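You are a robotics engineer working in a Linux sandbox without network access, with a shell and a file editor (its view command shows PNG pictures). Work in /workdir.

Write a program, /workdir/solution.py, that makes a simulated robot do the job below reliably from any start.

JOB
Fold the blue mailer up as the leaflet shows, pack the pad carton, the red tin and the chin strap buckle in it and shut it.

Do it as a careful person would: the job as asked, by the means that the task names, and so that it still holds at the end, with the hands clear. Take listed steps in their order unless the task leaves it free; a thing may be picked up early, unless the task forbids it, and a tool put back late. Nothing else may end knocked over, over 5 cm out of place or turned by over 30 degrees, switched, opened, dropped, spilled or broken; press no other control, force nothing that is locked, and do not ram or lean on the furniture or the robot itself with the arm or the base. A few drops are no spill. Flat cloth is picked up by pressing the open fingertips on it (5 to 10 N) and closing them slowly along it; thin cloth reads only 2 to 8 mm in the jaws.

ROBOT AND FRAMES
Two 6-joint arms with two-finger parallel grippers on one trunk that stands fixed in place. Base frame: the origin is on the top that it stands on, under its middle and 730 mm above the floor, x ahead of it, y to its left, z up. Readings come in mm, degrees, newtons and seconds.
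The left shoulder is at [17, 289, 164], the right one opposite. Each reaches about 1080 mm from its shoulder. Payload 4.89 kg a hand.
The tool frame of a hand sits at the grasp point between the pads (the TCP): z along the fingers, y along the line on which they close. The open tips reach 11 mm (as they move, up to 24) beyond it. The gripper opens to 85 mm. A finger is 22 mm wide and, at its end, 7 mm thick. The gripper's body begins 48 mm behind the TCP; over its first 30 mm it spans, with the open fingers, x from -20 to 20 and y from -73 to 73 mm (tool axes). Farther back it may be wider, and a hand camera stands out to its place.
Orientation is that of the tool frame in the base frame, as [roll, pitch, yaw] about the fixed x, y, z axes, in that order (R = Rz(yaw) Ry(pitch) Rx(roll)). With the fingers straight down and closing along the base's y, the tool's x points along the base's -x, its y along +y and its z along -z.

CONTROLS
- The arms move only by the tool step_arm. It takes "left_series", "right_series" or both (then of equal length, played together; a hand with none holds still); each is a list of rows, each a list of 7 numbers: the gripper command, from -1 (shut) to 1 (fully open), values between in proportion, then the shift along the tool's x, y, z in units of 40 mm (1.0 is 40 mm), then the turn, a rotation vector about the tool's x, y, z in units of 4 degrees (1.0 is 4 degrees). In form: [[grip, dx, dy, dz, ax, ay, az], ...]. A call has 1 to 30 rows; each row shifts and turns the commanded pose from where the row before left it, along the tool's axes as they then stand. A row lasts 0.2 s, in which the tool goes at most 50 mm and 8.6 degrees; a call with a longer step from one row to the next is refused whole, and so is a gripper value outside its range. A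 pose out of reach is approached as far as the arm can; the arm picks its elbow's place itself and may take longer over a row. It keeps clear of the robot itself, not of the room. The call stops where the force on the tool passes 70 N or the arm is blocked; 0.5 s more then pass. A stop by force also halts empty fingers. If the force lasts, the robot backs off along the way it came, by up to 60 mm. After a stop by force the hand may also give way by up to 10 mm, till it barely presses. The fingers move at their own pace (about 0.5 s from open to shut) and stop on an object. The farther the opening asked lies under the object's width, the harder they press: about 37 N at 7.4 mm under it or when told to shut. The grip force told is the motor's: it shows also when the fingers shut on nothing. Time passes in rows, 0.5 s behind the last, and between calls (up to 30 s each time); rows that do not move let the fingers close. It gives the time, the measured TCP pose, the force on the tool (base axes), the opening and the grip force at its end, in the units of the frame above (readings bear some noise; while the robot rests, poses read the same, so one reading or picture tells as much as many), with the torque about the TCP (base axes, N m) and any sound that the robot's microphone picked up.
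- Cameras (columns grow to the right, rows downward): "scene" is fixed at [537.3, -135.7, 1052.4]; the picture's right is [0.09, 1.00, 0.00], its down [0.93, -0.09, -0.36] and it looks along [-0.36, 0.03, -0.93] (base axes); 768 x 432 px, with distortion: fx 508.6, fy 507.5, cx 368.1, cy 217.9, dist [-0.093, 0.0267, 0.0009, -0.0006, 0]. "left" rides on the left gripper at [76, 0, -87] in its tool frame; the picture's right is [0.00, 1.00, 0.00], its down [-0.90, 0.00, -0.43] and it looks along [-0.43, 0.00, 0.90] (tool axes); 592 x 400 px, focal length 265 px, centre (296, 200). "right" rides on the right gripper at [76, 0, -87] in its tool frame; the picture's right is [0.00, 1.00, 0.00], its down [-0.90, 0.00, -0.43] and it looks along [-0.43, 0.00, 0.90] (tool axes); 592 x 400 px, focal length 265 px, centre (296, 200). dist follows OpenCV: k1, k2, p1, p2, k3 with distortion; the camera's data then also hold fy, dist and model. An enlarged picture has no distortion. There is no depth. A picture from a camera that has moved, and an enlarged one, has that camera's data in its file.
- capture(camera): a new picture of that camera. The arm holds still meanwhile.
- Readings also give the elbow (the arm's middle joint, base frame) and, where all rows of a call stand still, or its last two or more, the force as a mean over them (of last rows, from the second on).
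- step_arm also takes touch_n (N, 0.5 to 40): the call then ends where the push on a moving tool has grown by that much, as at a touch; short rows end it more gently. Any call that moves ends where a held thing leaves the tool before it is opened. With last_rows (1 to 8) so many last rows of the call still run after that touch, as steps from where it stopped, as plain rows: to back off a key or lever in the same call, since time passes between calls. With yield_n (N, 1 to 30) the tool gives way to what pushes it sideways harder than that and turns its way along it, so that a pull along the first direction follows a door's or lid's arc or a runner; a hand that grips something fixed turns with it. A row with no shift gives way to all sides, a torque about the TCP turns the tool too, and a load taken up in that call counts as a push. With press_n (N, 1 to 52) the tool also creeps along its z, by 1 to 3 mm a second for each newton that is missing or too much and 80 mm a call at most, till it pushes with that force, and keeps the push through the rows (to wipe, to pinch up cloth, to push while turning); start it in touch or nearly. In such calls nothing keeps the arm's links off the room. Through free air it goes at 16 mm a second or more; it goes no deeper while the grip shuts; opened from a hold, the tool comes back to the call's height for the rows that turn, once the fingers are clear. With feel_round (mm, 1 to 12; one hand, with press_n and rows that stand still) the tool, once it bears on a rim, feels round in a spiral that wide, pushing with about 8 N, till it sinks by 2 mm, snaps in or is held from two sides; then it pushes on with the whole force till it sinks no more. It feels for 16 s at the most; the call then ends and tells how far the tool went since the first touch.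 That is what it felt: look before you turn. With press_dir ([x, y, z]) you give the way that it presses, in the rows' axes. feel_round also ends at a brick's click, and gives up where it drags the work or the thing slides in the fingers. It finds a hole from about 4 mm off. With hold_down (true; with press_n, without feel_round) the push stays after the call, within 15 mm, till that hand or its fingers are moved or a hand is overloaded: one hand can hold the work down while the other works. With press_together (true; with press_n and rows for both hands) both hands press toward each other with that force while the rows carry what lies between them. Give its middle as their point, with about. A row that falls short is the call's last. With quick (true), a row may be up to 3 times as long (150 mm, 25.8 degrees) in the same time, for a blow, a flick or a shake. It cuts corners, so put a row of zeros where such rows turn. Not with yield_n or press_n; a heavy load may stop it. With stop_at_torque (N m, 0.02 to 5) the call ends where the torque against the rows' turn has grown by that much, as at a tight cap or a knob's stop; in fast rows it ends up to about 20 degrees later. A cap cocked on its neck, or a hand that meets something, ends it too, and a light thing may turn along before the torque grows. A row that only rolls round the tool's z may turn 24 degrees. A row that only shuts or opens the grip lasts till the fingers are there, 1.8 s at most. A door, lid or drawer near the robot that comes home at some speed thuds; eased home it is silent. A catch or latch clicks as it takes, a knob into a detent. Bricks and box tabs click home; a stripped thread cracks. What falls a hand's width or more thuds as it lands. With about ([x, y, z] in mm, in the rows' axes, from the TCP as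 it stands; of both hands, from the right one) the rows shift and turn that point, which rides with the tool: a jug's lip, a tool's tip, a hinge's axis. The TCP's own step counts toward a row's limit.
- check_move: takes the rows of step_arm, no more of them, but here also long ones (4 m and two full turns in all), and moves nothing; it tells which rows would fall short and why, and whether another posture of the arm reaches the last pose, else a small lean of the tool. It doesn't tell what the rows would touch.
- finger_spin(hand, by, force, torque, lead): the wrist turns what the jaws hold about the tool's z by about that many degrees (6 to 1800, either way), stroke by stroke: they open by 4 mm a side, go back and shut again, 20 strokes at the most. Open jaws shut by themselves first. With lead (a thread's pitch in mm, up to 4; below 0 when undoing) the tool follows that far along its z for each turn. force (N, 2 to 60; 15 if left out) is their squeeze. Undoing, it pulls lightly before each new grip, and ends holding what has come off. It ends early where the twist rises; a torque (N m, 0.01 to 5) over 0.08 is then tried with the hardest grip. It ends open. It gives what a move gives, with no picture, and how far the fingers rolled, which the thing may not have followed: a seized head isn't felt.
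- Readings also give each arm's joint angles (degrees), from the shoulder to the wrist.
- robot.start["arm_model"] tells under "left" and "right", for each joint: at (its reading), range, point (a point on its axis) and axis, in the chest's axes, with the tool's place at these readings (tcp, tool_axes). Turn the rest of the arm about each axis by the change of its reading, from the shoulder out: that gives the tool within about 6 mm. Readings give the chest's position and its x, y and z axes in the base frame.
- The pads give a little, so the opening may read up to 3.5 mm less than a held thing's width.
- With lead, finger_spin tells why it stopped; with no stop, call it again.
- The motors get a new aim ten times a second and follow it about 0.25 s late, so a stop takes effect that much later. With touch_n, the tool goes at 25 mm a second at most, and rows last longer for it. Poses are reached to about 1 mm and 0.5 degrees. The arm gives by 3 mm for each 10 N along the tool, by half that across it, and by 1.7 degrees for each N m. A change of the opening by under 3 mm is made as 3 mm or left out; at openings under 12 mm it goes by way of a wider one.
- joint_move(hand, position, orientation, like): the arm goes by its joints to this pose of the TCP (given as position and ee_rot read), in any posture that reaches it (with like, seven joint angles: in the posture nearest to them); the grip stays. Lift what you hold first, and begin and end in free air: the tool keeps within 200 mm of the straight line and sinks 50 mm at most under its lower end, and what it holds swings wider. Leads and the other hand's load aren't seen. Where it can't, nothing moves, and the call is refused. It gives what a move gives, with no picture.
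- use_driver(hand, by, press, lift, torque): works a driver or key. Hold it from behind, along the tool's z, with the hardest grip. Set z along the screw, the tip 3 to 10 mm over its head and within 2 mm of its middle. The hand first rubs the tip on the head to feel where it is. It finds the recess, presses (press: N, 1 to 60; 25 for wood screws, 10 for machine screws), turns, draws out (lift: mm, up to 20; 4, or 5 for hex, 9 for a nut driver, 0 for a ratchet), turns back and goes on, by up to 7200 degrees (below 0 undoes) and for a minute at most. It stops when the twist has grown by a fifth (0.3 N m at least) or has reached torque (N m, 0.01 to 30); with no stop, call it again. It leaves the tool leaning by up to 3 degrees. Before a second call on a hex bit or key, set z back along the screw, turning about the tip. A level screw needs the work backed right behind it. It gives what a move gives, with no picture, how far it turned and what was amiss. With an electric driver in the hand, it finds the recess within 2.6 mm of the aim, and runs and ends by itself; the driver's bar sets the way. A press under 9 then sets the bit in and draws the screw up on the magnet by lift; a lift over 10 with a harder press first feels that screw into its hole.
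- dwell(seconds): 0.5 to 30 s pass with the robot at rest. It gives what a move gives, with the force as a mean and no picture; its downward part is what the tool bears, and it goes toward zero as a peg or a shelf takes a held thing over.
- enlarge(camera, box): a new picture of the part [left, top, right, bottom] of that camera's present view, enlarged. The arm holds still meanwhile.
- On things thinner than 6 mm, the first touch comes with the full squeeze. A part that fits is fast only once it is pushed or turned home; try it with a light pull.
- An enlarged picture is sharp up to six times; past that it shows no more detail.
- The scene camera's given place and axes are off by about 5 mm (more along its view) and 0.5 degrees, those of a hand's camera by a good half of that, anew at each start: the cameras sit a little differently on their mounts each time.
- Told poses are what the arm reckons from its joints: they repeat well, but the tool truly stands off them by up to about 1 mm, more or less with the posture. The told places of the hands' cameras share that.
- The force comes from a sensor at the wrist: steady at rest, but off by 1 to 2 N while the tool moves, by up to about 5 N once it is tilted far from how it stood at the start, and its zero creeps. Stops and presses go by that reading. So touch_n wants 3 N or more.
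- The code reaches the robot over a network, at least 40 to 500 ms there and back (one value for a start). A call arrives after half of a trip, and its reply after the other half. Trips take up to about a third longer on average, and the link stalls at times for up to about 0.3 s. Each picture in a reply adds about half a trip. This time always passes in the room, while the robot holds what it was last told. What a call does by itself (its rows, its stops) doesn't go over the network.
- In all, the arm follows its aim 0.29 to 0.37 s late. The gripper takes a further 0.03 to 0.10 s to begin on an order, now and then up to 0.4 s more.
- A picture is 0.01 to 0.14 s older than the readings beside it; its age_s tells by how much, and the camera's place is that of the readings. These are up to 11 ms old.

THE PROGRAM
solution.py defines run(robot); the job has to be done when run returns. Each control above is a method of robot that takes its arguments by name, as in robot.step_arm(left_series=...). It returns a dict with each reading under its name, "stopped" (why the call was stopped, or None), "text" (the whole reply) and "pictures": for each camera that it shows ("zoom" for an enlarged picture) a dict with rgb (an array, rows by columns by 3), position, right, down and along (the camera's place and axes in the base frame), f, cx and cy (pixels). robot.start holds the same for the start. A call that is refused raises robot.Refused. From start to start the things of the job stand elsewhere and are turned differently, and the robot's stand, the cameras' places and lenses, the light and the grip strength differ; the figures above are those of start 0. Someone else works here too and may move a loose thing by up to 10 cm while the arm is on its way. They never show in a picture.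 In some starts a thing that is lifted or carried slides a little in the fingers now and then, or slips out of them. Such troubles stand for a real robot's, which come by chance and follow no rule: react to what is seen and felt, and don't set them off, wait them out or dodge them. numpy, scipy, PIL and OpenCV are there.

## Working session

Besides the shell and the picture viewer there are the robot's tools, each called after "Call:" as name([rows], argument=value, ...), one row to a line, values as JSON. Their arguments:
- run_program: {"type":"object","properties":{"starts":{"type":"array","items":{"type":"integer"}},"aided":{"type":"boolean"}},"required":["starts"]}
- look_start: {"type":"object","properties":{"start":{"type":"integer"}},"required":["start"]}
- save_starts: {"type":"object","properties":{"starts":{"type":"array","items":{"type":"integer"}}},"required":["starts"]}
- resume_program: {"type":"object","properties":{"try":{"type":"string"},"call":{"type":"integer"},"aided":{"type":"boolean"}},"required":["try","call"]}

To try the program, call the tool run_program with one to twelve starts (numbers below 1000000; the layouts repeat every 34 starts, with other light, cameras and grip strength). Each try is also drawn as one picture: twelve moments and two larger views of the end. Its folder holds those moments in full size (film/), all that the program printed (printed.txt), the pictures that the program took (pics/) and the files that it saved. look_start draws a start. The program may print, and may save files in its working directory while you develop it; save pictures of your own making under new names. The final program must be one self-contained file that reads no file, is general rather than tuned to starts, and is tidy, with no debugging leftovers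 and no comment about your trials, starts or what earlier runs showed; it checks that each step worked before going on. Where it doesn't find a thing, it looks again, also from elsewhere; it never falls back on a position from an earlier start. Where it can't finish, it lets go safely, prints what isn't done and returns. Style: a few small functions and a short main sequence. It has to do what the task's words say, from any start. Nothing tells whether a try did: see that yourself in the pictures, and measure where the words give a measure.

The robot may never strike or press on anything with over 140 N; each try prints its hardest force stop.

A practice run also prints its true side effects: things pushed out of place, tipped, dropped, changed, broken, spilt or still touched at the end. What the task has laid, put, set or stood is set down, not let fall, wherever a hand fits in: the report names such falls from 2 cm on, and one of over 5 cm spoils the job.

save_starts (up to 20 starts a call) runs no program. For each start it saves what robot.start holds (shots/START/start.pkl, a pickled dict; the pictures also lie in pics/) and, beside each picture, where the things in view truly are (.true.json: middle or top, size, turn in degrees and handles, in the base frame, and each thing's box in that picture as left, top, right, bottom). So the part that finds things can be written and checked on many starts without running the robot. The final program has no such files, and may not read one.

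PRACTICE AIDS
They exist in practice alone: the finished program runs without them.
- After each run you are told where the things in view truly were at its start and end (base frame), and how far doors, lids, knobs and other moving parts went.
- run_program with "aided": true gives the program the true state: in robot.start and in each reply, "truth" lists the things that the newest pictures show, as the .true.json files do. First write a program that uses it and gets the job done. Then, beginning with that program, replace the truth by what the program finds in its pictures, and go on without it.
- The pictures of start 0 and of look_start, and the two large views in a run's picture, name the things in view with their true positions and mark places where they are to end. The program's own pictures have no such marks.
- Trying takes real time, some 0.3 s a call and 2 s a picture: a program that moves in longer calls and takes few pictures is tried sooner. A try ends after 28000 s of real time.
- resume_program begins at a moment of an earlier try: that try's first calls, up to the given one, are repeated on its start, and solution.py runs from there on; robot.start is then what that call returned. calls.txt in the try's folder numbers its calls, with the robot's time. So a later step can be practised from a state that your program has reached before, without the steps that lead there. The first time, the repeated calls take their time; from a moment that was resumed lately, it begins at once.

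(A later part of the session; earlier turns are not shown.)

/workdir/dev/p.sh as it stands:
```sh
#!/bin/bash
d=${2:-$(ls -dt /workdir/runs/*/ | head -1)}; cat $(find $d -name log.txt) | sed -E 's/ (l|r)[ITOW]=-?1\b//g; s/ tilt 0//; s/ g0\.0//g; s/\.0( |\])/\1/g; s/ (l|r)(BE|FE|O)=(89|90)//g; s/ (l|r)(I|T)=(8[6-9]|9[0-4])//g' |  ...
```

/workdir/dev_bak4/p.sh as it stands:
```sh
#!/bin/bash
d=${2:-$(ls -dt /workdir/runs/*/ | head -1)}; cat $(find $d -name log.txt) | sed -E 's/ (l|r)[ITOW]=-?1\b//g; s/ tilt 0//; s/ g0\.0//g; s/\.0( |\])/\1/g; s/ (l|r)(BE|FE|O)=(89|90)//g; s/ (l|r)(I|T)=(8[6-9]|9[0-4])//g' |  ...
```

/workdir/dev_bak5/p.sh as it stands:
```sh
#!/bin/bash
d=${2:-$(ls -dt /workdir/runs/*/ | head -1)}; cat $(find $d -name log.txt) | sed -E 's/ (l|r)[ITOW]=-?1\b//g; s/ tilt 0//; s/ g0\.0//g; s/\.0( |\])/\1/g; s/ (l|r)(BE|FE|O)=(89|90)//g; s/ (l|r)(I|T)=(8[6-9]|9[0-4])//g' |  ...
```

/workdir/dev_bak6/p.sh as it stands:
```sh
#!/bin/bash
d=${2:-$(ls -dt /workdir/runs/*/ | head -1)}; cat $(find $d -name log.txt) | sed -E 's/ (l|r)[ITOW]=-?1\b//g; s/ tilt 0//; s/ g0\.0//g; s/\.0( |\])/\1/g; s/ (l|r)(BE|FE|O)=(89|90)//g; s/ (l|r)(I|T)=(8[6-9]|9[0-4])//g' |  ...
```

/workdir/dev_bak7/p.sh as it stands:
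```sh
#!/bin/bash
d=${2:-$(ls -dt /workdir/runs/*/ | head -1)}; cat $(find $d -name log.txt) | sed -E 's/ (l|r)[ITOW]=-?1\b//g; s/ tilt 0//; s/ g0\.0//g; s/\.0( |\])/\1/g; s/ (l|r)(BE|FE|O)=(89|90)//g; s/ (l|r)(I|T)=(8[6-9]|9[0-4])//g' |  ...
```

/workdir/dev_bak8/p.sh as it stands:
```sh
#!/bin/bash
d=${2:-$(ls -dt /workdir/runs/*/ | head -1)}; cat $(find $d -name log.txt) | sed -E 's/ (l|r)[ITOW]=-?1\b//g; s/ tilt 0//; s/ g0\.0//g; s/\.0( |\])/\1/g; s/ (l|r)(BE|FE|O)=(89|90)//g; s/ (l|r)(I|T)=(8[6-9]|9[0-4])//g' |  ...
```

```bash
cd /workdir; dev/p.sh 175 runs/068_start294 | sed -n '/raising the back/,$p' | sed -E 's/; the commanded.*//; s/\(the readings.*//' | head -50; echo; dev/p.sh 175 runs/068_start303 | sed -n '/packing the pad/,/folding a wing/p' | grep -v find | sed -E 's/; the commanded.*//; s/\(the readings.*//' | head -70
```

```text
== raising the back wall
#70 gripped t=159 r[-28.6 -59 31.5] F[-0.8 -0.1 0] g2.8 | M[197 -23 2] 115 F=86 lFE=-10 rFE=-10
  MOVED 71 blue mailer [197.0, -23.0, 2] 115 -> [276.0, -60.0, 2] -9 0
#76 LOOK r t=176 mv 3.9 0.84/262 err [0.9 -0.5] -0 | M[275 -62 2] -72 F=84 lFE=-10 rFE=-10
85 t=205 [-39.4 107.6 17.5] F [2.3 3.2 3.5] g 0 B=39.0
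INJECT 90 overfold 3 M[274 -62 2] -72 B=142 F=81 lBE=-7 lFE=-10 rBE=-7
PRINT Interrupted: injected
#98 CHECK r t=234 mv 2.9 0.88/226 err [0.6 -0.4] 0.1 back=72:0.94:0.03 | M[275 -61 2] -73 B=72 F=81 lid=1 rBE=-1 rFE=-10
#100 CHECK r t=236 mv 2.8 0.63/269 err [0.7 -0.5] 0.1 back=91:0.12:0.96 | M[275 -61 2] -73 B=72 F=81 lid=1 rBE=-1 rFE=-10
#102 LOOK r t=237 mv 2.6 0.90/214 err [0.6 -0.7] 0.1 | M[275 -61 2] -73 B=72 F=81 lid=1 rBE=-1 rFE=-10
  MOVED 108 blue mailer [275.0, -61.0, 2] -73 -> [280.0, -52.0, 2] -70 0
  STOP 108 stopped in row 25 (left hand): the force on the tool passed its limit at 70 N 
PRINT Interrupted: stopped in row 25 (left hand): the force on the tool passed its limit at 70 N 
#116 CHECK r t=272 mv 16.3 0.59/252 err [0.7 -0.9] -0.5 back=86:0.12:0.83 | M[281 -51 2] -70 B=60 F=81 lid=1 rBE=-1 rFE=-10 rW=38
#118 CHECK r t=274 mv 16.2 0.64/256 err [0.7 -1] -0.5 back=95:0.14:0.98 | M[281 -51 2] -70 B=60 F=81 lid=1 rBE=-1 rFE=-10 rW=38
#120 LOOK r t=276 mv 16.4 0.80/222 err [0.7 -0.9] -0.5 | M[281 -51 2] -70 B=60 F=81 lid=1 rBE=-1 rFE=-10 rW=38
  MOVED 126 blue mailer [281.0, -51.0, 2] -70 -> [280.0, -50.0, 21] -70 9
  MOVED 127 blue mailer [280.0, -50.0, 21] -70 -> [281.0, -51.0, 2] -70 0
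129 t=305 [-40.1 106.9 17.8] F [2.9 3.4 3.2] g 0 B=72.5
#144 CHECK r t=351 mv 2.8 0.61/245 err [1.3 -0.5] -0.1 back=89:0.54:0.17 | M[279 -52 2] -71 B=89 F=74 rBE=-16 rFE=-10 rW=44
== turning ears in
#150 LOOK r t=363 mv 0.3 0.62/264 err [1.5 -0.5] -0.1 | M[279 -52 2] -71 B=89 F=74 lBE=-16 lFE=-10 rW=44
#172 CHECK r t=416 mv 1 0.88/267 err [1.3 -0.8] -0.2 front=75:0.88:0.00 back=79:0.72:0.17 fe=85:0.70:0.00 be=85:0.84:0.30 | M[280 -52 2] -71 B=79 F=76 rBE=84 rFE=84 rW=68
== turning ears in
#177 LOOK l t=428 mv 1.1 0.64/249 err [0.6 -0.5] -0 | M[280 -52 2] -71 B=79 F=76 rBE=84 rFE=84 rW=68
#199 CHECK l t=483 mv 2.1 0.82/266 err [0.9 0.4] 0.3 front=76:0.80:0.00 back=78:0.63:0.00 fe=85:0.80:0.00 be=85:0.84:0.00 | M[281 -52 2] -71 B=78 F=76 lBE=84 lFE=84 rBE=84 rFE
== rolling the right wall in
#203 gripped t=493 l[-27.8 -58.5 34.6] F[-0.1 -0.6 -0.2] g2.8 | M[281 -51 2] -71 B=77 F=86 lBE=84 lFE=84 lid=-1 rBE=84 rFE=84
  MOVED 204 blue mailer [281.0, -51.0, 2] -71 -> [278.0, -41.0, 89] -71 62
  MOVED 206 blue mailer [278.0, -41.0, 89] -71 -> [278.0, -40.0, 27] -71 15
  MOVED 207 blue mailer [278.0, -40.0, 27] -71 -> [282.0, -51.0, 3] -70 1
#207 tilted back t=506 l[-27.5 -57.9 35.5] F[-0.2 -0.2 0.5] g2.8 | M[282 -51 3] -70 tilt 1 B=77 F=86 lBE=84 lFE=84 lid=-1 rBE=83 rFE=83 rO=28
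#210 LOOK r t=510 mv 1.2 0.66/261 err [0.8 -0.7] 0.4 | M[282 -51 2] -71 B=77 F=86 lBE=84 lFE=84 lid=-1 rBE=83 rFE=83 rW=55
  outer seen 27.92696589293517 True
213 t=518 [127.2 65.5 129.5] F [1 -0.1 0.4] g 0 B=77.2 lid=-0.7 rW=54.9
#217 LOOK r t=524 mv 0.2 0.70/260 err [0.7 0.2] 0.3 | M[282 -52 2] -71 B=77 F=86 lBE=84 lFE=84 lid=-1 rBE=83 rFE=83 rW=55
INJECT 220 raise_side 1 M[282 -50 2] -70 B=73 F=85 lBE=84 lFE=84 rBE=109 rFE=144 rI=7 rO=93 rT=67 rW=100
PRINT Interrupted: injected
#228 CHECK r t=552 mv 2.1 0.60/178 err [1.3 -0.3] -0.4 front=85:1.00:0.00 back=84:0.26:0.40 fe=90:1.00:0.36 be=90:1.00:0.31 o=90:0.42:0.94 r=90:1.00:0.15 i=90:1.00:0.00 | M[28
#230 CHECK r t=555 mv 1.7 0.52/198 err [0.9 -0.4] -0.5 front=85:0.95:0.00 back=87:0.20:0.81 fe=90:1.00:0.27 be=90:1.00:0.41 o=90:0.44:0.96 r=90:1.00:0.09 i=90:1.00:0.00 | M[28
#232 LOOK r t=557 mv 1.2 0.74/243 err [0.9 -0.8] -0.6 | M[282 -50 2] -70 B=70 F=85 lid=-2 rBE=84 rFE=84 rO=48 rT=34 rW=64
#237 gripped t=568 l[-28.1 -59.1 35.6] F[1 0.6 0] g2.8 | M[282 -50 2] -71 tilt 1 B=70 F=86 lBE=84 lFE=84 lid=-2 rBE=84 rFE=84 rO=48
#240 LOOK r t=571 mv 0.8 0.48/244 err [0.6 -0.4] 0.3 | M[282 -50 2] -71 B=70 F=86 lBE=84 lFE=84 rBE=84 rFE=84 rO=48 rW=64
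  outer seen 45.04338596393489 False
243 t=579 [128.6 65.1 130.1] F [0.7 0.7 0] g 0 B=70.3 lid=-1.4 rW=64.3
#247 LOOK r t=585 mv 0.2 0.44/245 err [0.7 -0.5] 0.3 | M[282 -50 2] -71 B=70 F=86 lBE=84 lFE=84 rBE=84 rFE=84 rO=48 rW=64
  STOP 255 stopped in row 10 (right hand): the held thing left the tool
  STOP 256 stopped in row 1 (right hand): the held thing left the tool
  STOP 258 stopped in row 1 (right hand): the held thing left the tool
  STOP 259 stopped in row 1 (right hand): the held thing left the tool

== packing the pad carton
hold pad carton [ 281. -492.    0.  133.  -35.] 48 [ 325. -300.    0.  133.  -35.]
  MOVED 289 pad carton [280.0, -492.0, 9] -48 -> [282.0, -495.0, 14] -48 0
#289 gripped 26.5 t=701 r[394.6 -186.9 11.9] F[1.6 -1.3 -2.3] g47.3 | M[330 -58 2] -71 lid=-1
  MOVED 290 pad carton [282.0, -495.0, 14] -48 -> [328.0, -303.0, 37] -46 0
  MOVED 291 pad carton [328.0, -303.0, 37] -46 -> [328.0, -303.0, 27] -46 0
  MOVED 292 pad carton [328.0, -303.0, 27] -46 -> [328.0, -303.0, 11] -46 0
   set [ 325.6 -300.9    8.8] 47.3
   in box at [225.8 -83. ] -155.8063381874
hold pad carton [ 324. -299.    0.  133.   15.] 48 None
  STOP 303 stopped in row 2 (right hand): the force on the tool passed its limit at 70 N 
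PRINT Interrupted: stopped in row 2 (right hand): the force on the tool passed its limit at 70 N 
#307 LOOK r t=736 mv 0.7 0.97/119 err [-0.1 -0.1] -0.3 | M[330 -58 2] -71 B=89 lid=-1
   in box at [231.4 -77. ] -155.6726226047477
hold pad carton [ 331. -302.    0.  133.   15.] 48 None
#332 gripped 26.9 t=794 r[232.1 -79.9 8.5] F[0.3 -0.2 1.6] g47.3 | M[330 -58 2] -71 B=89 F=89 lid=-1
  MOVED 333 pad carton [327.0, -302.0, 14] -47 -> [324.0, -83.0, 12] 19 0
  STOP 333 stopped in row 26 (right hand): the held thing left the tool
#338 LOOK r t=805 mv 0.2 0.89/152 err [0.1 -0.1] -0.3 | M[330 -58 2] -71 B=89 lid=-1
   in box at [ 19.4 -10.9] 88.84412213019289
== packing the red tin
hold red tin [247 260   0  20  15] 44 None
#364 gripped 26.6 t=868 l[-327.9 23.7 8.4] F[0.1 0.7 -0.9] g43.9 | M[330 -58 2] -71
  MOVED 365 red tin [247.0, 260.0, 14] -152 -> [260.0, 111.0, 129] 2 0
  MOVED 366 red tin [260.0, 111.0, 129] 2 -> [346.0, -26.0, 41] 26 0
  MOVED 367 red tin [346.0, -26.0, 41] 26 -> [346.0, -26.0, 29] 26 0
   set [345.9 -26.3  23.2] 43.9
  MOVED 369 red tin [346.0, -26.0, 28] 26 -> [346.0, -26.0, 12] 28 0
#376 LOOK l t=893 mv 1.1 0.88/118 err [0.6 0.1] -0.3 | M[330 -59 2] -71 B=89 lid=-1
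   in box at [-24.9  27.8] 71.27076834770219
== packing the chin strap buckle
hold chin strap buckle [165.  258.    0.  278.5  15. ] 37 None
#383 gripped 26.2 t=907 l[-352.6 -55.6 7.2] F[-0.4 0.3 -0.4] g37.2 | M[330 -59 2] -71
  MOVED 384 chin strap buckle [164.0, 260.0, 12] -81 -> [320.0, -51.0, 40] -161 0
  MOVED 385 chin strap buckle [320.0, -51.0, 40] -161 -> [321.0, -50.0, 29] -161 0
   set [319.8 -50.8  23.8] 37.2
#391 LOOK l t=922 mv 0.3 0.92/116 err [0.4 0] -0.3 | M[330 -59 2] -71 B=89 lid=-1
   in box at [-10.1  -8.3] 93.25850543879324
== folding a wing
```

```bash
cd /workdir && ls dev && cat dev/final.py && wc -l dev/*.py && sed -n 295,308p runs/068_start303/calls.txt | cut -c1-400
```

```text
b.sh
b2.sh
base.py
dbg.py
dry.py
dryw.py
dsum.sh
e10.py
e11.py
e12.py
e13.py
e14.py
e15.py
e16.py
e17.py
e18.py
e5.py
e6.py
e7.py
e8.py
e9.py
final.py
fold.py
items.py
kin.py
lid.py
main.py
model.py
off.py
old
p.sh
q.sh
r.sh
see.py
sweep.py
tile.py
"""builds the final solution.py without any development helpers"""
import re,py_compile
D='/workdir/dev/'
HEAD='''"""Folds the mailer as its leaflet shows, packs the three items and shuts it.

Lengths are in mm, angles in degrees. The box is tracked by fitting a model of its panels to the hand
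cameras' pictures; every fold and every packed item is confirmed in a picture before the next step.
"""
'''
parts=[('base','Moving the arms'),('model','The model of the mailer'),('see','Seeing'),('fold','Folding'),('items','Handling the items'),('lid','Shutting the lid'),('main','The job')]
out=HEAD
for name,title in parts:
    s=open(D+name+'.py').read()
    s=re.sub(r'; (show|state|log)\(arms,box.*','',s)
    s=re.sub(r'(?m)^ *(show|state|log|lookinfo)\(.*\n','',s).replace('    robot=Spy(robot)\n','').strip('\n')+'\n'
    mark=f'# ---- {title}\n\n'
    out+=s.replace('def unit(',mark+'def unit(') if name=='base' else '\n\n'+mark+s
assert not re.search(r'\b(show|log|lookinfo|Spy|state)\(|truth',out)
open('/workdir/solution.py','w').write(out); py_compile.compile('/workdir/solution.py',doraise=True)
print(out.count('\n'),'lines')
   174 dev/base.py
    76 dev/dbg.py
    87 dev/dry.py
    87 dev/dryw.py
    39 dev/e10.py
     5 dev/e11.py
    19 dev/e12.py
    14 dev/e13.py
    13 dev/e14.py
    10 dev/e15.py
    14 dev/e16.py
    14 dev/e17.py
    18 dev/e18.py
    17 dev/e5.py
    20 dev/e6.py
     6 dev/e7.py
    26 dev/e8.py
    17 dev/e9.py
    20 dev/final.py
   353 dev/fold.py
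   352 dev/items.py
    38 dev/kin.py
    84 dev/lid.py
    57 dev/main.py
    72 dev/model.py
    37 dev/off.py
   269 dev/see.py
    16 dev/sweep.py
    14 dev/tile.py
  1968 total
295 711.5 s capture
296 715.9 s step_arm
297 718.3 s step_arm
298 719.8 s step_arm
299 723.6 s step_arm
300 723.7 s capture
301 725.6 s step_arm
302 727.8 s step_arm
303 728.6 s step_arm
304 731.6 s step_arm
305 733.4 s step_arm
306 736.2 s step_arm
307 736.3 s capture
308 739.4 s step_arm
```

```bash
cd /workdir && cat dev/base.py dev/items.py
```

```text
import copy
import re

import numpy as np
import cv2
from scipy.optimize import least_squares, minimize
from scipy.spatial.distance import cdist
from scipy.spatial.transform import Rotation

A = np.array
X, Y, Z = np.eye(3)
HANDS = ('left', 'right')
HIGH = 250
DOWN = np.diag([-1., 1., -1.])
SIGN = {'left': 1, 'right': -1}
SHOULDER = {hand: A([60., 420 * sign, 164]) for hand, sign in SIGN.items()}


class Failed(Exception):
    """A step did not work."""


def unit(v):
    return A(v, float) / np.linalg.norm(v)


def rot(axis, deg):
    return Rotation.from_rotvec(unit(axis) * np.radians(deg)).as_matrix()


def cos(deg):
    return np.cos(np.radians(deg))


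def sin(deg):
    return np.sin(np.radians(deg))


def tool(z, x):
    """Tool axes with the fingers along z and the camera towards x."""
    z = unit(z)
    x = unit(x - z * np.dot(x, z))
    return np.column_stack([x, np.cross(z, x), z])


def lean(towards, deg, camera):
    """Fingers down, camera as given, then the hand tilted to one side."""
    return rot(np.cross(Z, towards), deg) @ tool(-Z, camera)


def tip_length(gap):
    """How far the fingertips reach beyond the TCP at this opening."""
    return np.sqrt(57.5 ** 2 - (gap / 2 - 5.7) ** 2) - 33


def other(hand):
    return HANDS[hand == 'left']


def bearing(hand, tip, R):
    """The direction of the arm's plane, in degrees."""
    x, y, _ = tip - 260 * R[:, 2] - SHOULDER[hand]
    return np.degrees(np.arctan2(y, x) + SIGN[hand] * np.arcsin(min(134 / np.hypot(x, y), 1)))


def wrap(angle, middle=0):
    return (angle - middle + 180) % 360 - 180 + middle


def split(hand, tip, R):
    """Tilt vector and spin of the tool, the spin within the wrist's range."""
    axis = np.cross(-Z, R[:, 2])
    tilt = axis / max(np.linalg.norm(axis), 1e-9) * np.arccos(np.clip(-R[2, 2], -1, 1))
    x = Rotation.from_rotvec(-tilt).apply(R[:, 0])
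    spin = wrap(np.degrees(np.arctan2(-x[1], -x[0])), bearing(hand, tip, R))
    return A([tilt[0], tilt[1], np.radians(spin)])


def join(angles):
    return (Rotation.from_rotvec([*angles[:2], 0]) * Rotation.from_rotvec([0, 0, angles[2]])).as_matrix() @ DOWN


def falls_short(reply):
    """Whether a reply tells of a pose that was missed by more than a little."""
    misses = A(re.findall(r'short by ([\d.]+) mm and ([\d.]+) deg', reply), float)
    return 'out of reach' in reply and not (len(misses) and (misses <= [8, 3]).all())


class Arms:
    """Moves the hands along waypoints (fingertip position, axes, opening)."""

    def __init__(self, robot):
        self.robot = robot
        self.now = robot.start
        self.gap = {h: min(self.opening(h), 85) for h in HANDS}
        self.aim = {h: self.tcp(h) for h in HANDS}
        self.pressed, self.laden, self.gripping, self.clicks = set(), set(), {}, 0
        self.mount = {h: np.zeros(6) for h in HANDS}

    def tcp(self, hand):
        R = Rotation.from_euler('xyz', self.now[hand + '_ee_rot'], degrees=True).as_matrix()
        return A(self.now[hand + '_position'], float), R

    def tip(self, hand):
        p, R = self.tcp(hand)
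        return p + R[:, 2] * tip_length(self.opening(hand))

    def opening(self, hand):
        return self.now[hand + '_finger_gap']

    def here(self, hand, shift=(0, 0, 0), gap=None):
        """The waypoint of the pose last aimed at, shifted or with another opening."""
        (p, R), gap = self.aim[hand], self.gap[hand] if gap is None else gap
        return p + R[:, 2] * tip_length(gap) + shift, R, gap

    def path(self, hand, way, mm, deg):
        """The waypoints cut into steps, as TCP poses with their openings."""
        p, R = self.aim[hand]
        steps = []
        for tip, R1, gap in way:
            tip0 = p + R[:, 2] * tip_length(gap)
            a0, a1 = split(hand, tip0, R), split(hand, tip, R1)
            turn = np.degrees(np.linalg.norm(a1 - a0))
            n = int(max(np.linalg.norm(tip - tip0) / mm, turn / deg) - 1e-3) + 1
            for t in np.arange(1, n + 1) / n:
                R = join(a0 + (a1 - a0) * t)
                p = tip0 + (tip - tip0) * t - R[:, 2] * tip_length(gap)
                steps.append((p, R, gap))
        return steps

    def rows(self, hand, steps):
        rows = []
        for q, Q, gap in steps:
            p, R = self.aim[hand]
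            turn = Rotation.from_matrix(R.T @ Q).as_rotvec(degrees=True)
            rows.append([float(v) for v in (gap / 42.5 - 1, *R.T @ (q - p) / 40, *turn / 4)])
            self.aim[hand], self.gap[hand] = (q, Q), gap
        return rows

    def sync(self, *hands):
        self.aim.update({h: self.tcp(h) for h in hands})

    def move(self, ways, mm=42, deg=7.5, **options):
        """Plays the ways of one or both hands; a stop that was not asked for fails."""
        paths = {h: self.path(h, way, mm, deg) for h, way in ways.items()}
        n = max(map(len, paths.values()))
        for i in range(0, n, 30):
            series = {h + '_series': self.rows(h, (path + path[-1:] * n)[i:min(i + 30, n)]) for h, path in paths.items()}
            self.now = self.robot.step_arm(**series, **options)
            self.clicks += str(self.now.get('heard')).count('click')
            stopped = self.now['stopped'] or (falls_short(self.now['text']) and 'a pose is out of reach')
            if stopped or 'press_n' in options:
                self.sync(*ways)
            if stopped and 'left the tool' in stopped and ('press_n' in options or not self.gripping.keys() & ways):
                row = i + int(re.search(r'row (\d+)', stopped).group(1)) - 1
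                rest = {h: [(p + R[:, 2] * tip_length(gap), R, gap) for p, R, gap in path[row:] or path[-1:]]
                        for h, path in paths.items()}
                return self.move(rest, mm, deg, **options)
            if stopped and 'as was asked' in stopped:
                return True
            if stopped:
                raise Failed(stopped)
        return False

    def go(self, hand, *way, **options):
        return self.move({hand: way}, **options)

    def press(self, hand, direction, newtons, *way, **options):
        along = self.aim[hand][1].T @ unit(direction)
        self.pressed.add(hand)
        return self.go(hand, *way, press_n=newtons, press_dir=along.tolist(), **options)

    def wait(self, seconds):
        self.now = self.robot.dwell(seconds=seconds)


LIFT = A([0, 0, 24, 0, 0])


class Item:
    """A thing to pack: its size, that of its plain body, its colour as a whole and one that it shows somewhere."""

    def __init__(self, name, length, width, body=None, colour=None, mark=None, slot=None):
        self.name, self.length, self.width, self.body, self.colour, self.mark = name, length, width, body, colour, mark
        self.slot, self.round, self.c, self.yaw, self.tried = slot, length == width, None, 0, []

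    def hand(self):
        return HANDS[int(self.c[1] < -60)]

    def outline(self, centre, yaw, size=None):
        corners = [(cos(a), sin(a), 0) for a in range(0, 360, 20)] if self.round else [(1, 1, 0), (-1, 1, 0), (-1, -1, 0), (1, -1, 0)]
        return A(corners) * (size or (self.length, self.width, 0)) / 2 @ rot(Z, yaw).T + [*centre[:2], 0]


def around(centre, reach):
    """An area of the table: x from, to, y from, to."""
    return np.repeat(centre[:2], 2) + reach * A([-1, 1, -1, 1])


def locate(view, item, area, edge):
    """Score, place and yaw of an item's best match within an area."""
    def find(area, z, step, shape, yaws, ring):
        points = grid(area[0] - 72, area[1] + 72, area[2] - 72, area[3] + 72, z, step)
        (shade, seen), (marks, _) = (view.plan(getattr(view, colour), points) for colour in (item.colour, item.mark))
        within = np.pad(seen[72 // step:-72 // step, 72 // step:-72 // step], 72 // step)
        weight = np.clip(cv2.blur(marks * seen, (60 // step,) * 2) / .008, .45, 1) * within
        floor = seen & (points[..., 0] > edge)
        shade[floor] += (.5 - shade[floor]) * shade[floor].sum() / (floor.sum() + 1)
        return match(np.where(seen, shade, .5), points, lambda yaw: [shape(yaw)], [0] if item.round else yaws, ring, weight)
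    def silhouette(yaw):
        foot = item.outline((x, y), yaw, item.body)
        return np.vstack([foot, view.shadow(foot + item.body[2] * Z, 0)]) - [x, y, 0]
    _, (x, y), yaw = find(area, 8, 4, lambda yaw: item.outline((0, 0), yaw), range(0, 180, 15), 14)
    return find(around((x, y), 16), 0, 1, silhouette, yaw + np.arange(-20, 21, 1.5), 6)


def grip(pose, gap=0):
    """The waypoint for a pose: x, y, height of the item's foot, the camera's heading, the hand's lean that way."""
    x, y, z, heading, tilt = pose
    way = rot(Z, heading) @ X
    return A([x, y, z + 4.5 + 11 * sin(abs(tilt))]), lean(way, tilt, way), gap


def pose_of(point):
    """The pose of a waypoint."""
    (x, y, z), R, _ = point
    heading = np.degrees(np.arctan2(R[1, 0], R[0, 0]))
    tilt = np.degrees(np.arcsin(-R[:, 2] @ rot(Z, heading) @ X))
    return A([x, y, z - 4.5 - 11 * sin(abs(tilt)), heading, tilt])


def swing(hand, *poses):
    """The poses on a way that curves round the arm's own foot."""
    x0, y0, _ = SHOULDER[hand]
    def polar(x, y, z, heading, tilt):
        angle = np.degrees(np.arctan2(y - y0, x - x0))
        return angle, np.hypot(x - x0, y - y0), z, wrap(heading - angle, -150 * SIGN[hand]), tilt
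    steps = [polar(*poses[0])]
    for pose in poses[1:]:
        n = 2 + int(np.max(np.abs(np.subtract(polar(*pose), steps[-1])) / [8, 40, 40, 14, 14]))
        steps += list(np.linspace(steps[-1], polar(*pose), n)[1:])
    return [A([x0 + r * cos(a), y0 + r * sin(a), z, a + turn, tilt]) for a, r, z, turn, tilt in steps]


def balls(*rods):
    """Centres and radii of balls strung along rods (end, end, radius)."""
    return np.vstack([np.column_stack([np.linspace(a, b, 9), [radius] * 9]) for a, b, radius in rods])


def apart(a, b):
    return (cdist(a[:, :3], b[:, :3]) - a[:, 3:] - b[:, 3]).min()


def elbow_room(hand, point, edge, standing=np.zeros((1, 4))):
    """How far (mm) the arm at a waypoint keeps from itself, its joints' ends, the pole, the wall, the vice and what stands."""
    (tip, R, _), sign, shoulder = point, SIGN[hand], SHOULDER[hand]
    wrist, ahead = tip - 260 * R[:, 2], rot(Z, bearing(hand, tip, R)) @ X
    across = np.cross(ahead, Z) * sign
    link = unit(np.cross(across, R[:, 2])) * sign
    out, up = (wrist - 100 * link - shoulder) @ np.column_stack([ahead, Z])
    bend = np.degrees(np.arccos(np.clip((out ** 2 + up ** 2 - 425 ** 2 - 392 ** 2) / (2 * 425 * 392), -1, 1)))
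    rise = np.degrees(np.arctan2(out, up) - np.arctan2(392 * sin(bend), 425 + 392 * cos(bend)))
    elbow = shoulder + 425 * (ahead * sin(rise) + Z * cos(rise))
    roll = np.degrees(np.arctan2(R[:, 1] @ link, -R[:, 0] @ link))
    on = lambda x, y, z: tip + R @ A([x, y, z])
    near = balls((shoulder - 150 * Z, shoulder, 95), (shoulder, shoulder + 150 * across, 84),
                 (shoulder + 138 * across, elbow + 138 * across, 86))
    far = balls((wrist - 100 * link - 162 * across, wrist - 100 * link - 70 * across, 42), (wrist - 20 * link, wrist + 40 * link, 42),
                (wrist, on(0, 0, -123), 40), (on(0, -50, -86), on(0, 50, -86), 28), (on(0, -25, -12), on(0, 25, -12), 21),
                (on(40, 0, -138), on(78, 0, -110), 21), (on(-48, 0, -148), on(-48, 0, -128), 20))
    room = balls((0 * Z, 70 * Z, 60), (0 * Z, 400 * Z, 25), ([edge - 55, 378, 216], [edge + 115, 378, 216], 10),
                 ([edge - 20, 460, 230], [edge + 80, 460, 230], 50), ([-100, -170, 100], [-100, 170, 100], 10))
    behind = min(elbow[0], (elbow + 150 * across)[0]) - 85 - (edge - 700)
    jaws = balls((on(0, -45, -45), on(0, 45, -45), 22), (on(-25, 0, -5), on(25, 0, -5), 26))
    return min(apart(near, far[18:]), apart(far, room), apart(np.vstack([far[27:], jaws]), standing), behind, 6 * (159 - bend), 5 * (bend - 15), 3 * (170 - abs(roll)))


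def slack(hand, pose, box):
    return elbow_room(hand, grip(pose), box.edge, box.standing)


def gate(hand, edge):
    """The pose beside the folding place by which a hand leaves for its side of the table and returns."""
    return A([edge - 150, 85, 120, 198, 15] if hand == 'left' else [edge - 75, -215, 120, 198, 15])


def porch(hand, edge):
    """Where a hand comes down to the gate's height with its elbow clear of the wall."""
    return gate(hand, edge) + A([60, -60, 0, 0, 0]) * (hand == 'right')


def backed(pose, mm):
    tip, R, _ = grip(pose)
    return pose - [*(R[:, 2] * mm), 0, 0]


def holds(item):
    """Poses and widths by which to take an item, the best first and by one end last, without those that failed twice."""
    turns = range(0, 360, 20) if item.round else (0, 180, 90, 270)
    found = [(A([*item.c, 0, item.yaw + turn, tilt]), item.length if turn % 180 else item.width)
             for tilt in (15, 25, 35, -35, -45) for turn in turns]
    ends = [(pose - [*rot(Z, pose[3]) @ X * (item.length - width) * .6, 0, 0], width) for pose, width in found if pose[4] == -45]
    found = sorted(found, key=lambda hold: abs(hold[0][4]) + 40 * (hold[1] > item.width)) + ends
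    return [(pose, width) for pose, width in found if sum(np.abs(wrap(pose - old)).max() < 8 for old in item.tried) < 2]


def finger_room(pose, width, others):
    """How far the open fingers keep from other items."""
    tip, R, _ = grip(pose)
    fingers = [tip + side * R[:, 1] * (width / 2 + 12) + along * rot(Z, pose[3]) @ X for side in (-1, 1) for along in (-11, 0, 20)]
    gaps = [-cv2.pointPolygonTest(o.outline(o.c, o.yaw)[:, :2].astype('f4'), tuple(f[:2]), True) for o in others for f in fingers]
    return 2 * min(gaps, default=99)


def free_floor(shapes):
    """Gives a function that tells how far an outline keeps from these outlines, seen from above."""
    cell = lambda points: np.clip(np.round(points[:, :2] / 4 + [75, 190]).astype(np.int32), 0, [249, 379])
    free = np.ones((380, 250), np.uint8)
    for shape in shapes:
        cv2.fillPoly(free, [cell(shape)], 0)
    far = np.minimum(cv2.distanceTransform(free, cv2.DIST_L2, 5).T, 99) * 4
    return lambda outline: far[tuple(cell(np.vstack([outline, (outline + np.roll(outline, 1, 0)) / 2])).T)].min()


def best(options, rating, enough):
    """The first option that is rated well enough, or else the best one; with its rating."""
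    rated = [(-99, 1, None)]
    for option in options:
        rated.append((rating(option), -len(rated), option))
        if rated[-1][0] >= enough:
            break
    return max(rated)[::2]


def roomiest(hand, box, points, enough):
    return best(points, lambda point: elbow_room(hand, point, box.edge), enough)[1]


def way_slack(hand, box, *poses):
    return min(slack(hand, pose, box) for pose in swing(hand, *poses))


def access(hand, box, pose):
    """The slack in a pose and on the way from it to the gate."""
    there = slack(hand, pose, box)
    return there if there < -20 else way_slack(hand, box, pose, backed(pose, 90), gate(hand, box.edge))


def choose_rest(item, pose, width, others, far, box, packing):
    """Where to set a held item down: out of the way, or else where it can be gripped anew for packing."""
    hand, near = item.hand(), free_floor([o.outline(o.c, o.yaw) for o in others])
    turns = range(0, 360, 60) if item.round else (0, 180) if width == item.width else (90, 270)
    def rating(to):
        outline = item.outline(to, item.yaw + to[3] - pose[3])
        if far(outline) < 16 or near(outline) < 36 or outline[:, 0].max() > box.edge - 15 or slack(hand, to, box) < 7:
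            return -99
        if packing and all(access(hand, box, A([*to[:3], to[3] + turn, 15])) < 12 for turn in turns):
            return -99
        return min(way_slack(hand, box, pose + LIFT, to + LIFT), access(hand, box, to))
    options = [A([x, y * SIGN[hand], 0, pose[3] + turn, pose[4]])
               for x in np.arange(box.edge - 55, 5, -20) for y in range(140, 461, 20) for turn in range(-150, 181, 30)]
    aim = gate(hand, box.edge) if packing else pose
    options.sort(key=lambda to: np.hypot(*(to - aim)[:2]) + abs(to[3] - pose[3]) / 2)
    return best(options, rating, min(7, slack(hand, pose + LIFT, box) - 2))


def choose_hold(item, others, far, box, packing):
    """A hold that the arm can reach, and the place of rest that it leads to: none if it leads straight into the box."""
    points = rim_points(box)[::5]
    box.standing = np.vstack([np.insert(points[points[:, 2] > 20], 3, 2, axis=1), [0, 0, 0, 0]])
    rating = lambda hold: min(finger_room(*hold, others), access(item.hand(), box, hold[0]))
    ranked = sorted([(min(rating(hold), 7), hold) for hold in holds(item)], key=lambda rated: -rated[0])
    for room, (pose, width) in ranked:
        if packing and room > 3 and pose[4] == 15 and width == item.width:
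            return pose, width, None
    for room, (pose, width) in ranked[:8]:
        way, to = choose_rest(item, pose, width, others, far, box, packing)
        if way > min(room, 5) - 4 and room > -14:
            return pose, width, to
    raise Failed(f'the {item.name} is out of reach')


def follow(arms, hand, gap, *poses, **options):
    return arms.go(hand, *[grip(pose, gap) for pose in swing(hand, *poses)], **options)


def go_home(arms, box, hand, pose):
    follow(arms, hand, arms.gap[hand], pose, gate(hand, box.edge), porch(hand, box.edge))


def find_item(box, item, views, area, least=.42):
    score, place, yaw = max((locate(view, item, area, box.edge) for view in views), key=lambda found: found[0])
    log('  find',item.name,round(score,2),place,yaw)
    if score > least:
        item.c, item.yaw = place, yaw
    return score > least


def spot(arms, box, hand, item, centre):
    return find_item(box, item, [picture(arms, hand)], around(centre, 120))


def search(arms, box, item, views):
    """Finds an item anywhere on the table, in the pictures given or else in new ones from other places."""
    for again in range(3):
        if find_item(box, item, survey(arms, again + 1) if again else views, (-30, box.edge, -530, 530)):
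            return
    raise Failed(f'the {item.name} is nowhere to be seen')


def find_again(arms, box, item):
    search(arms, box, item, [look(arms, box, 'right'), *survey(arms, 1)])


def holding(arms, hand, width):
    return -12 < arms.opening(hand) - width < 4 and arms.now[hand + '_finger_force'] > 8


def take(arms, box, item, hand, pose, width):
    """Looks at an item again from close by and grips it; gives the pose, or None if the plan has to be made anew."""
    gap, was = min(width + 24, 85), (item.c, item.yaw)
    stand_off(arms, other(hand))
    travel(arms, hand, grip(porch(hand, box.edge), gap), HIGH)
    follow(arms, hand, gap, porch(hand, box.edge), gate(hand, box.edge), backed(pose, 90), backed(pose, 90))
    if not spot(arms, box, hand, item, item.c):
        item.c = None
        return None
    shift, turn = item.c - was[0], 0 if item.round else wrap(2 * (item.yaw - was[1])) / 2
    if np.hypot(*shift) > 12 or abs(turn) > 12:
        return None
    pose = pose + [*shift, 0, turn, 0]
    arms.go(hand, grip(backed(pose, 70), gap), grip(backed(pose, 32), gap), mm=20)
    if not arms.go(hand, grip(pose, gap), mm=5, touch_n=6):
        arms.go(hand, *[grip(pose, width - 16)] * 3)
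        show(arms,box,f"gripped {arms.now[hand+'_finger_force']}",hand[0])
        if holding(arms, hand, width):
            arms.laden.add(hand)
            return pose
    arms.go(hand, *[arms.here(hand, gap=gap)] * 2, grip(backed(pose, 90), gap), mm=20)


def set_down(arms, hand, width, play, *poses):
    """Carries the held item along the poses and lowers it at the last till it touches; tells whether it got there."""
    to = poses[-1]
    follow(arms, hand, width - 16, *poses[:-1], to + LIFT, mm=30)
    arms.sync(hand)
    if holding(arms, hand, width):
        arms.go(hand, grip(to + LIFT / 2, width - 16), mm=15)
    arrived = holding(arms, hand, width)
    if arrived:
        arms.go(hand, grip(to - LIFT / 6, width - 16), mm=2, touch_n=5)
        log('   set',arms.tip(hand),arms.opening(hand))
        arms.go(hand, *[arms.here(hand, Z * .5, min(width + play, 85))] * 3)
    arms.laden.discard(hand)
    arms.go(hand, *[grip(backed(to, mm), arms.gap[hand]) for mm in (30, 90, 90)], mm=20)
    return arrived


def push_aside(arms, box, hand, item):
    """Pushes an item towards a side wall, to make room for the next. The lean keeps the wrist off the lid."""
    u, v, end = item.slot
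    side, behind = np.sign(end - u), item.width / 2 + 7.5
    at = lambda u, aside: box.at([u, v, 11], lean(aside * side * X - Y, 15 * np.hypot(1, aside), -Y))
    start = at(u - side * (behind + 7), .6)
    arms.go(hand, *[drawn_back(start, mm) for mm in (90, 90, 25)], mm=20)
    if not arms.go(hand, start, mm=5, touch_n=6):
        show(arms,box,'push from',hand[0])
        arms.go(hand, at(end - side * behind, .1), start, mm=8)
    arms.go(hand, drawn_back(start, 90), mm=20)


def put_in(arms, box, item, hand, pose):
    """Sets an item down where the hand fits into the box and pushes it to its place; tells whether it shows there."""
    inside = lambda u, v, z: A([*(box.c + box.R @ [u, v, 0])[:2], z, box.yaw - 90, 15])
    u, v, end = item.slot
    if not set_down(arms, hand, item.width, 8, pose, backed(pose, 90), gate(hand, box.edge), inside(u, v - 22, 95), inside(u, v, 3)):
        return False
    if end != u:
        push_aside(arms, box, hand, item)
    return find_item(box, item, [look(arms, box, hand)], around(inside((u + end) / 2, v, 0), 40), .25)


def handle(arms, box, item, others, far, packing):
    """One go at moving an item: out of the way, or into the box. Tells whether it was seen afterwards."""
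    hand = item.hand()
    pose, width, to = choose_hold(item, others, far, box, packing)
    item.tried.append(pose)
    log('hold',item.name,pose,width,to)
    held = take(arms, box, item, hand, pose, width)
    if held is not None and to is None:
        return put_in(arms, box, item, hand, held)
    seen = item.c is not None
    if held is not None:
        set_down(arms, hand, width, 20, held, held + LIFT, to)
        seen, pose = spot(arms, box, hand, item, to), to
    go_home(arms, box, hand, backed(pose, 90))
    return seen


def move_item(arms, box, item, others, far, packing):
    """Handles an item and finds it again, whatever happens."""
    if not attempt(arms, handle, box, item, others, far, packing):
        persist(arms, find_again, box, item)


def clear_way(arms, box, items):
    """Moves the items out of the area that the blank sweeps on its way to the folding place."""
    start, end = box.c[:2], box.stand()
    far = free_floor([shape for t in np.linspace(0, 1, 6) for shape in outlines(start + t * (end - start), box.yaw, {})] +
                     [shape for yaw in np.arange(box.yaw, -73, -5) for shape in outlines(end, yaw, {'front': 85})])
    for _ in range(12):
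        in_way = [item for item in items if far(item.outline(item.c, item.yaw)) < 10]
        if not in_way:
            return
        move_item(arms, box, in_way[0], [item for item in items if item is not in_way[0]], far, False)
    raise Failed('the way for the mailer is not clear')


def pack(arms, box, item, others):
    for _ in range(12):
        persist(arms, settle, box)
        move_item(arms, box, item, others, free_floor([Item('box', 330, 260).outline(box.c, box.yaw)]), True)
        log('   in box at',(item.c - box.c[:2]) @ box.R[:2, :2],wrap(item.yaw-box.yaw))
        if (np.abs((item.c - box.c[:2]) @ box.R[:2, :2]) < [75, 45]).all():
            return
    raise Failed(f'the {item.name} is not in the box')
```

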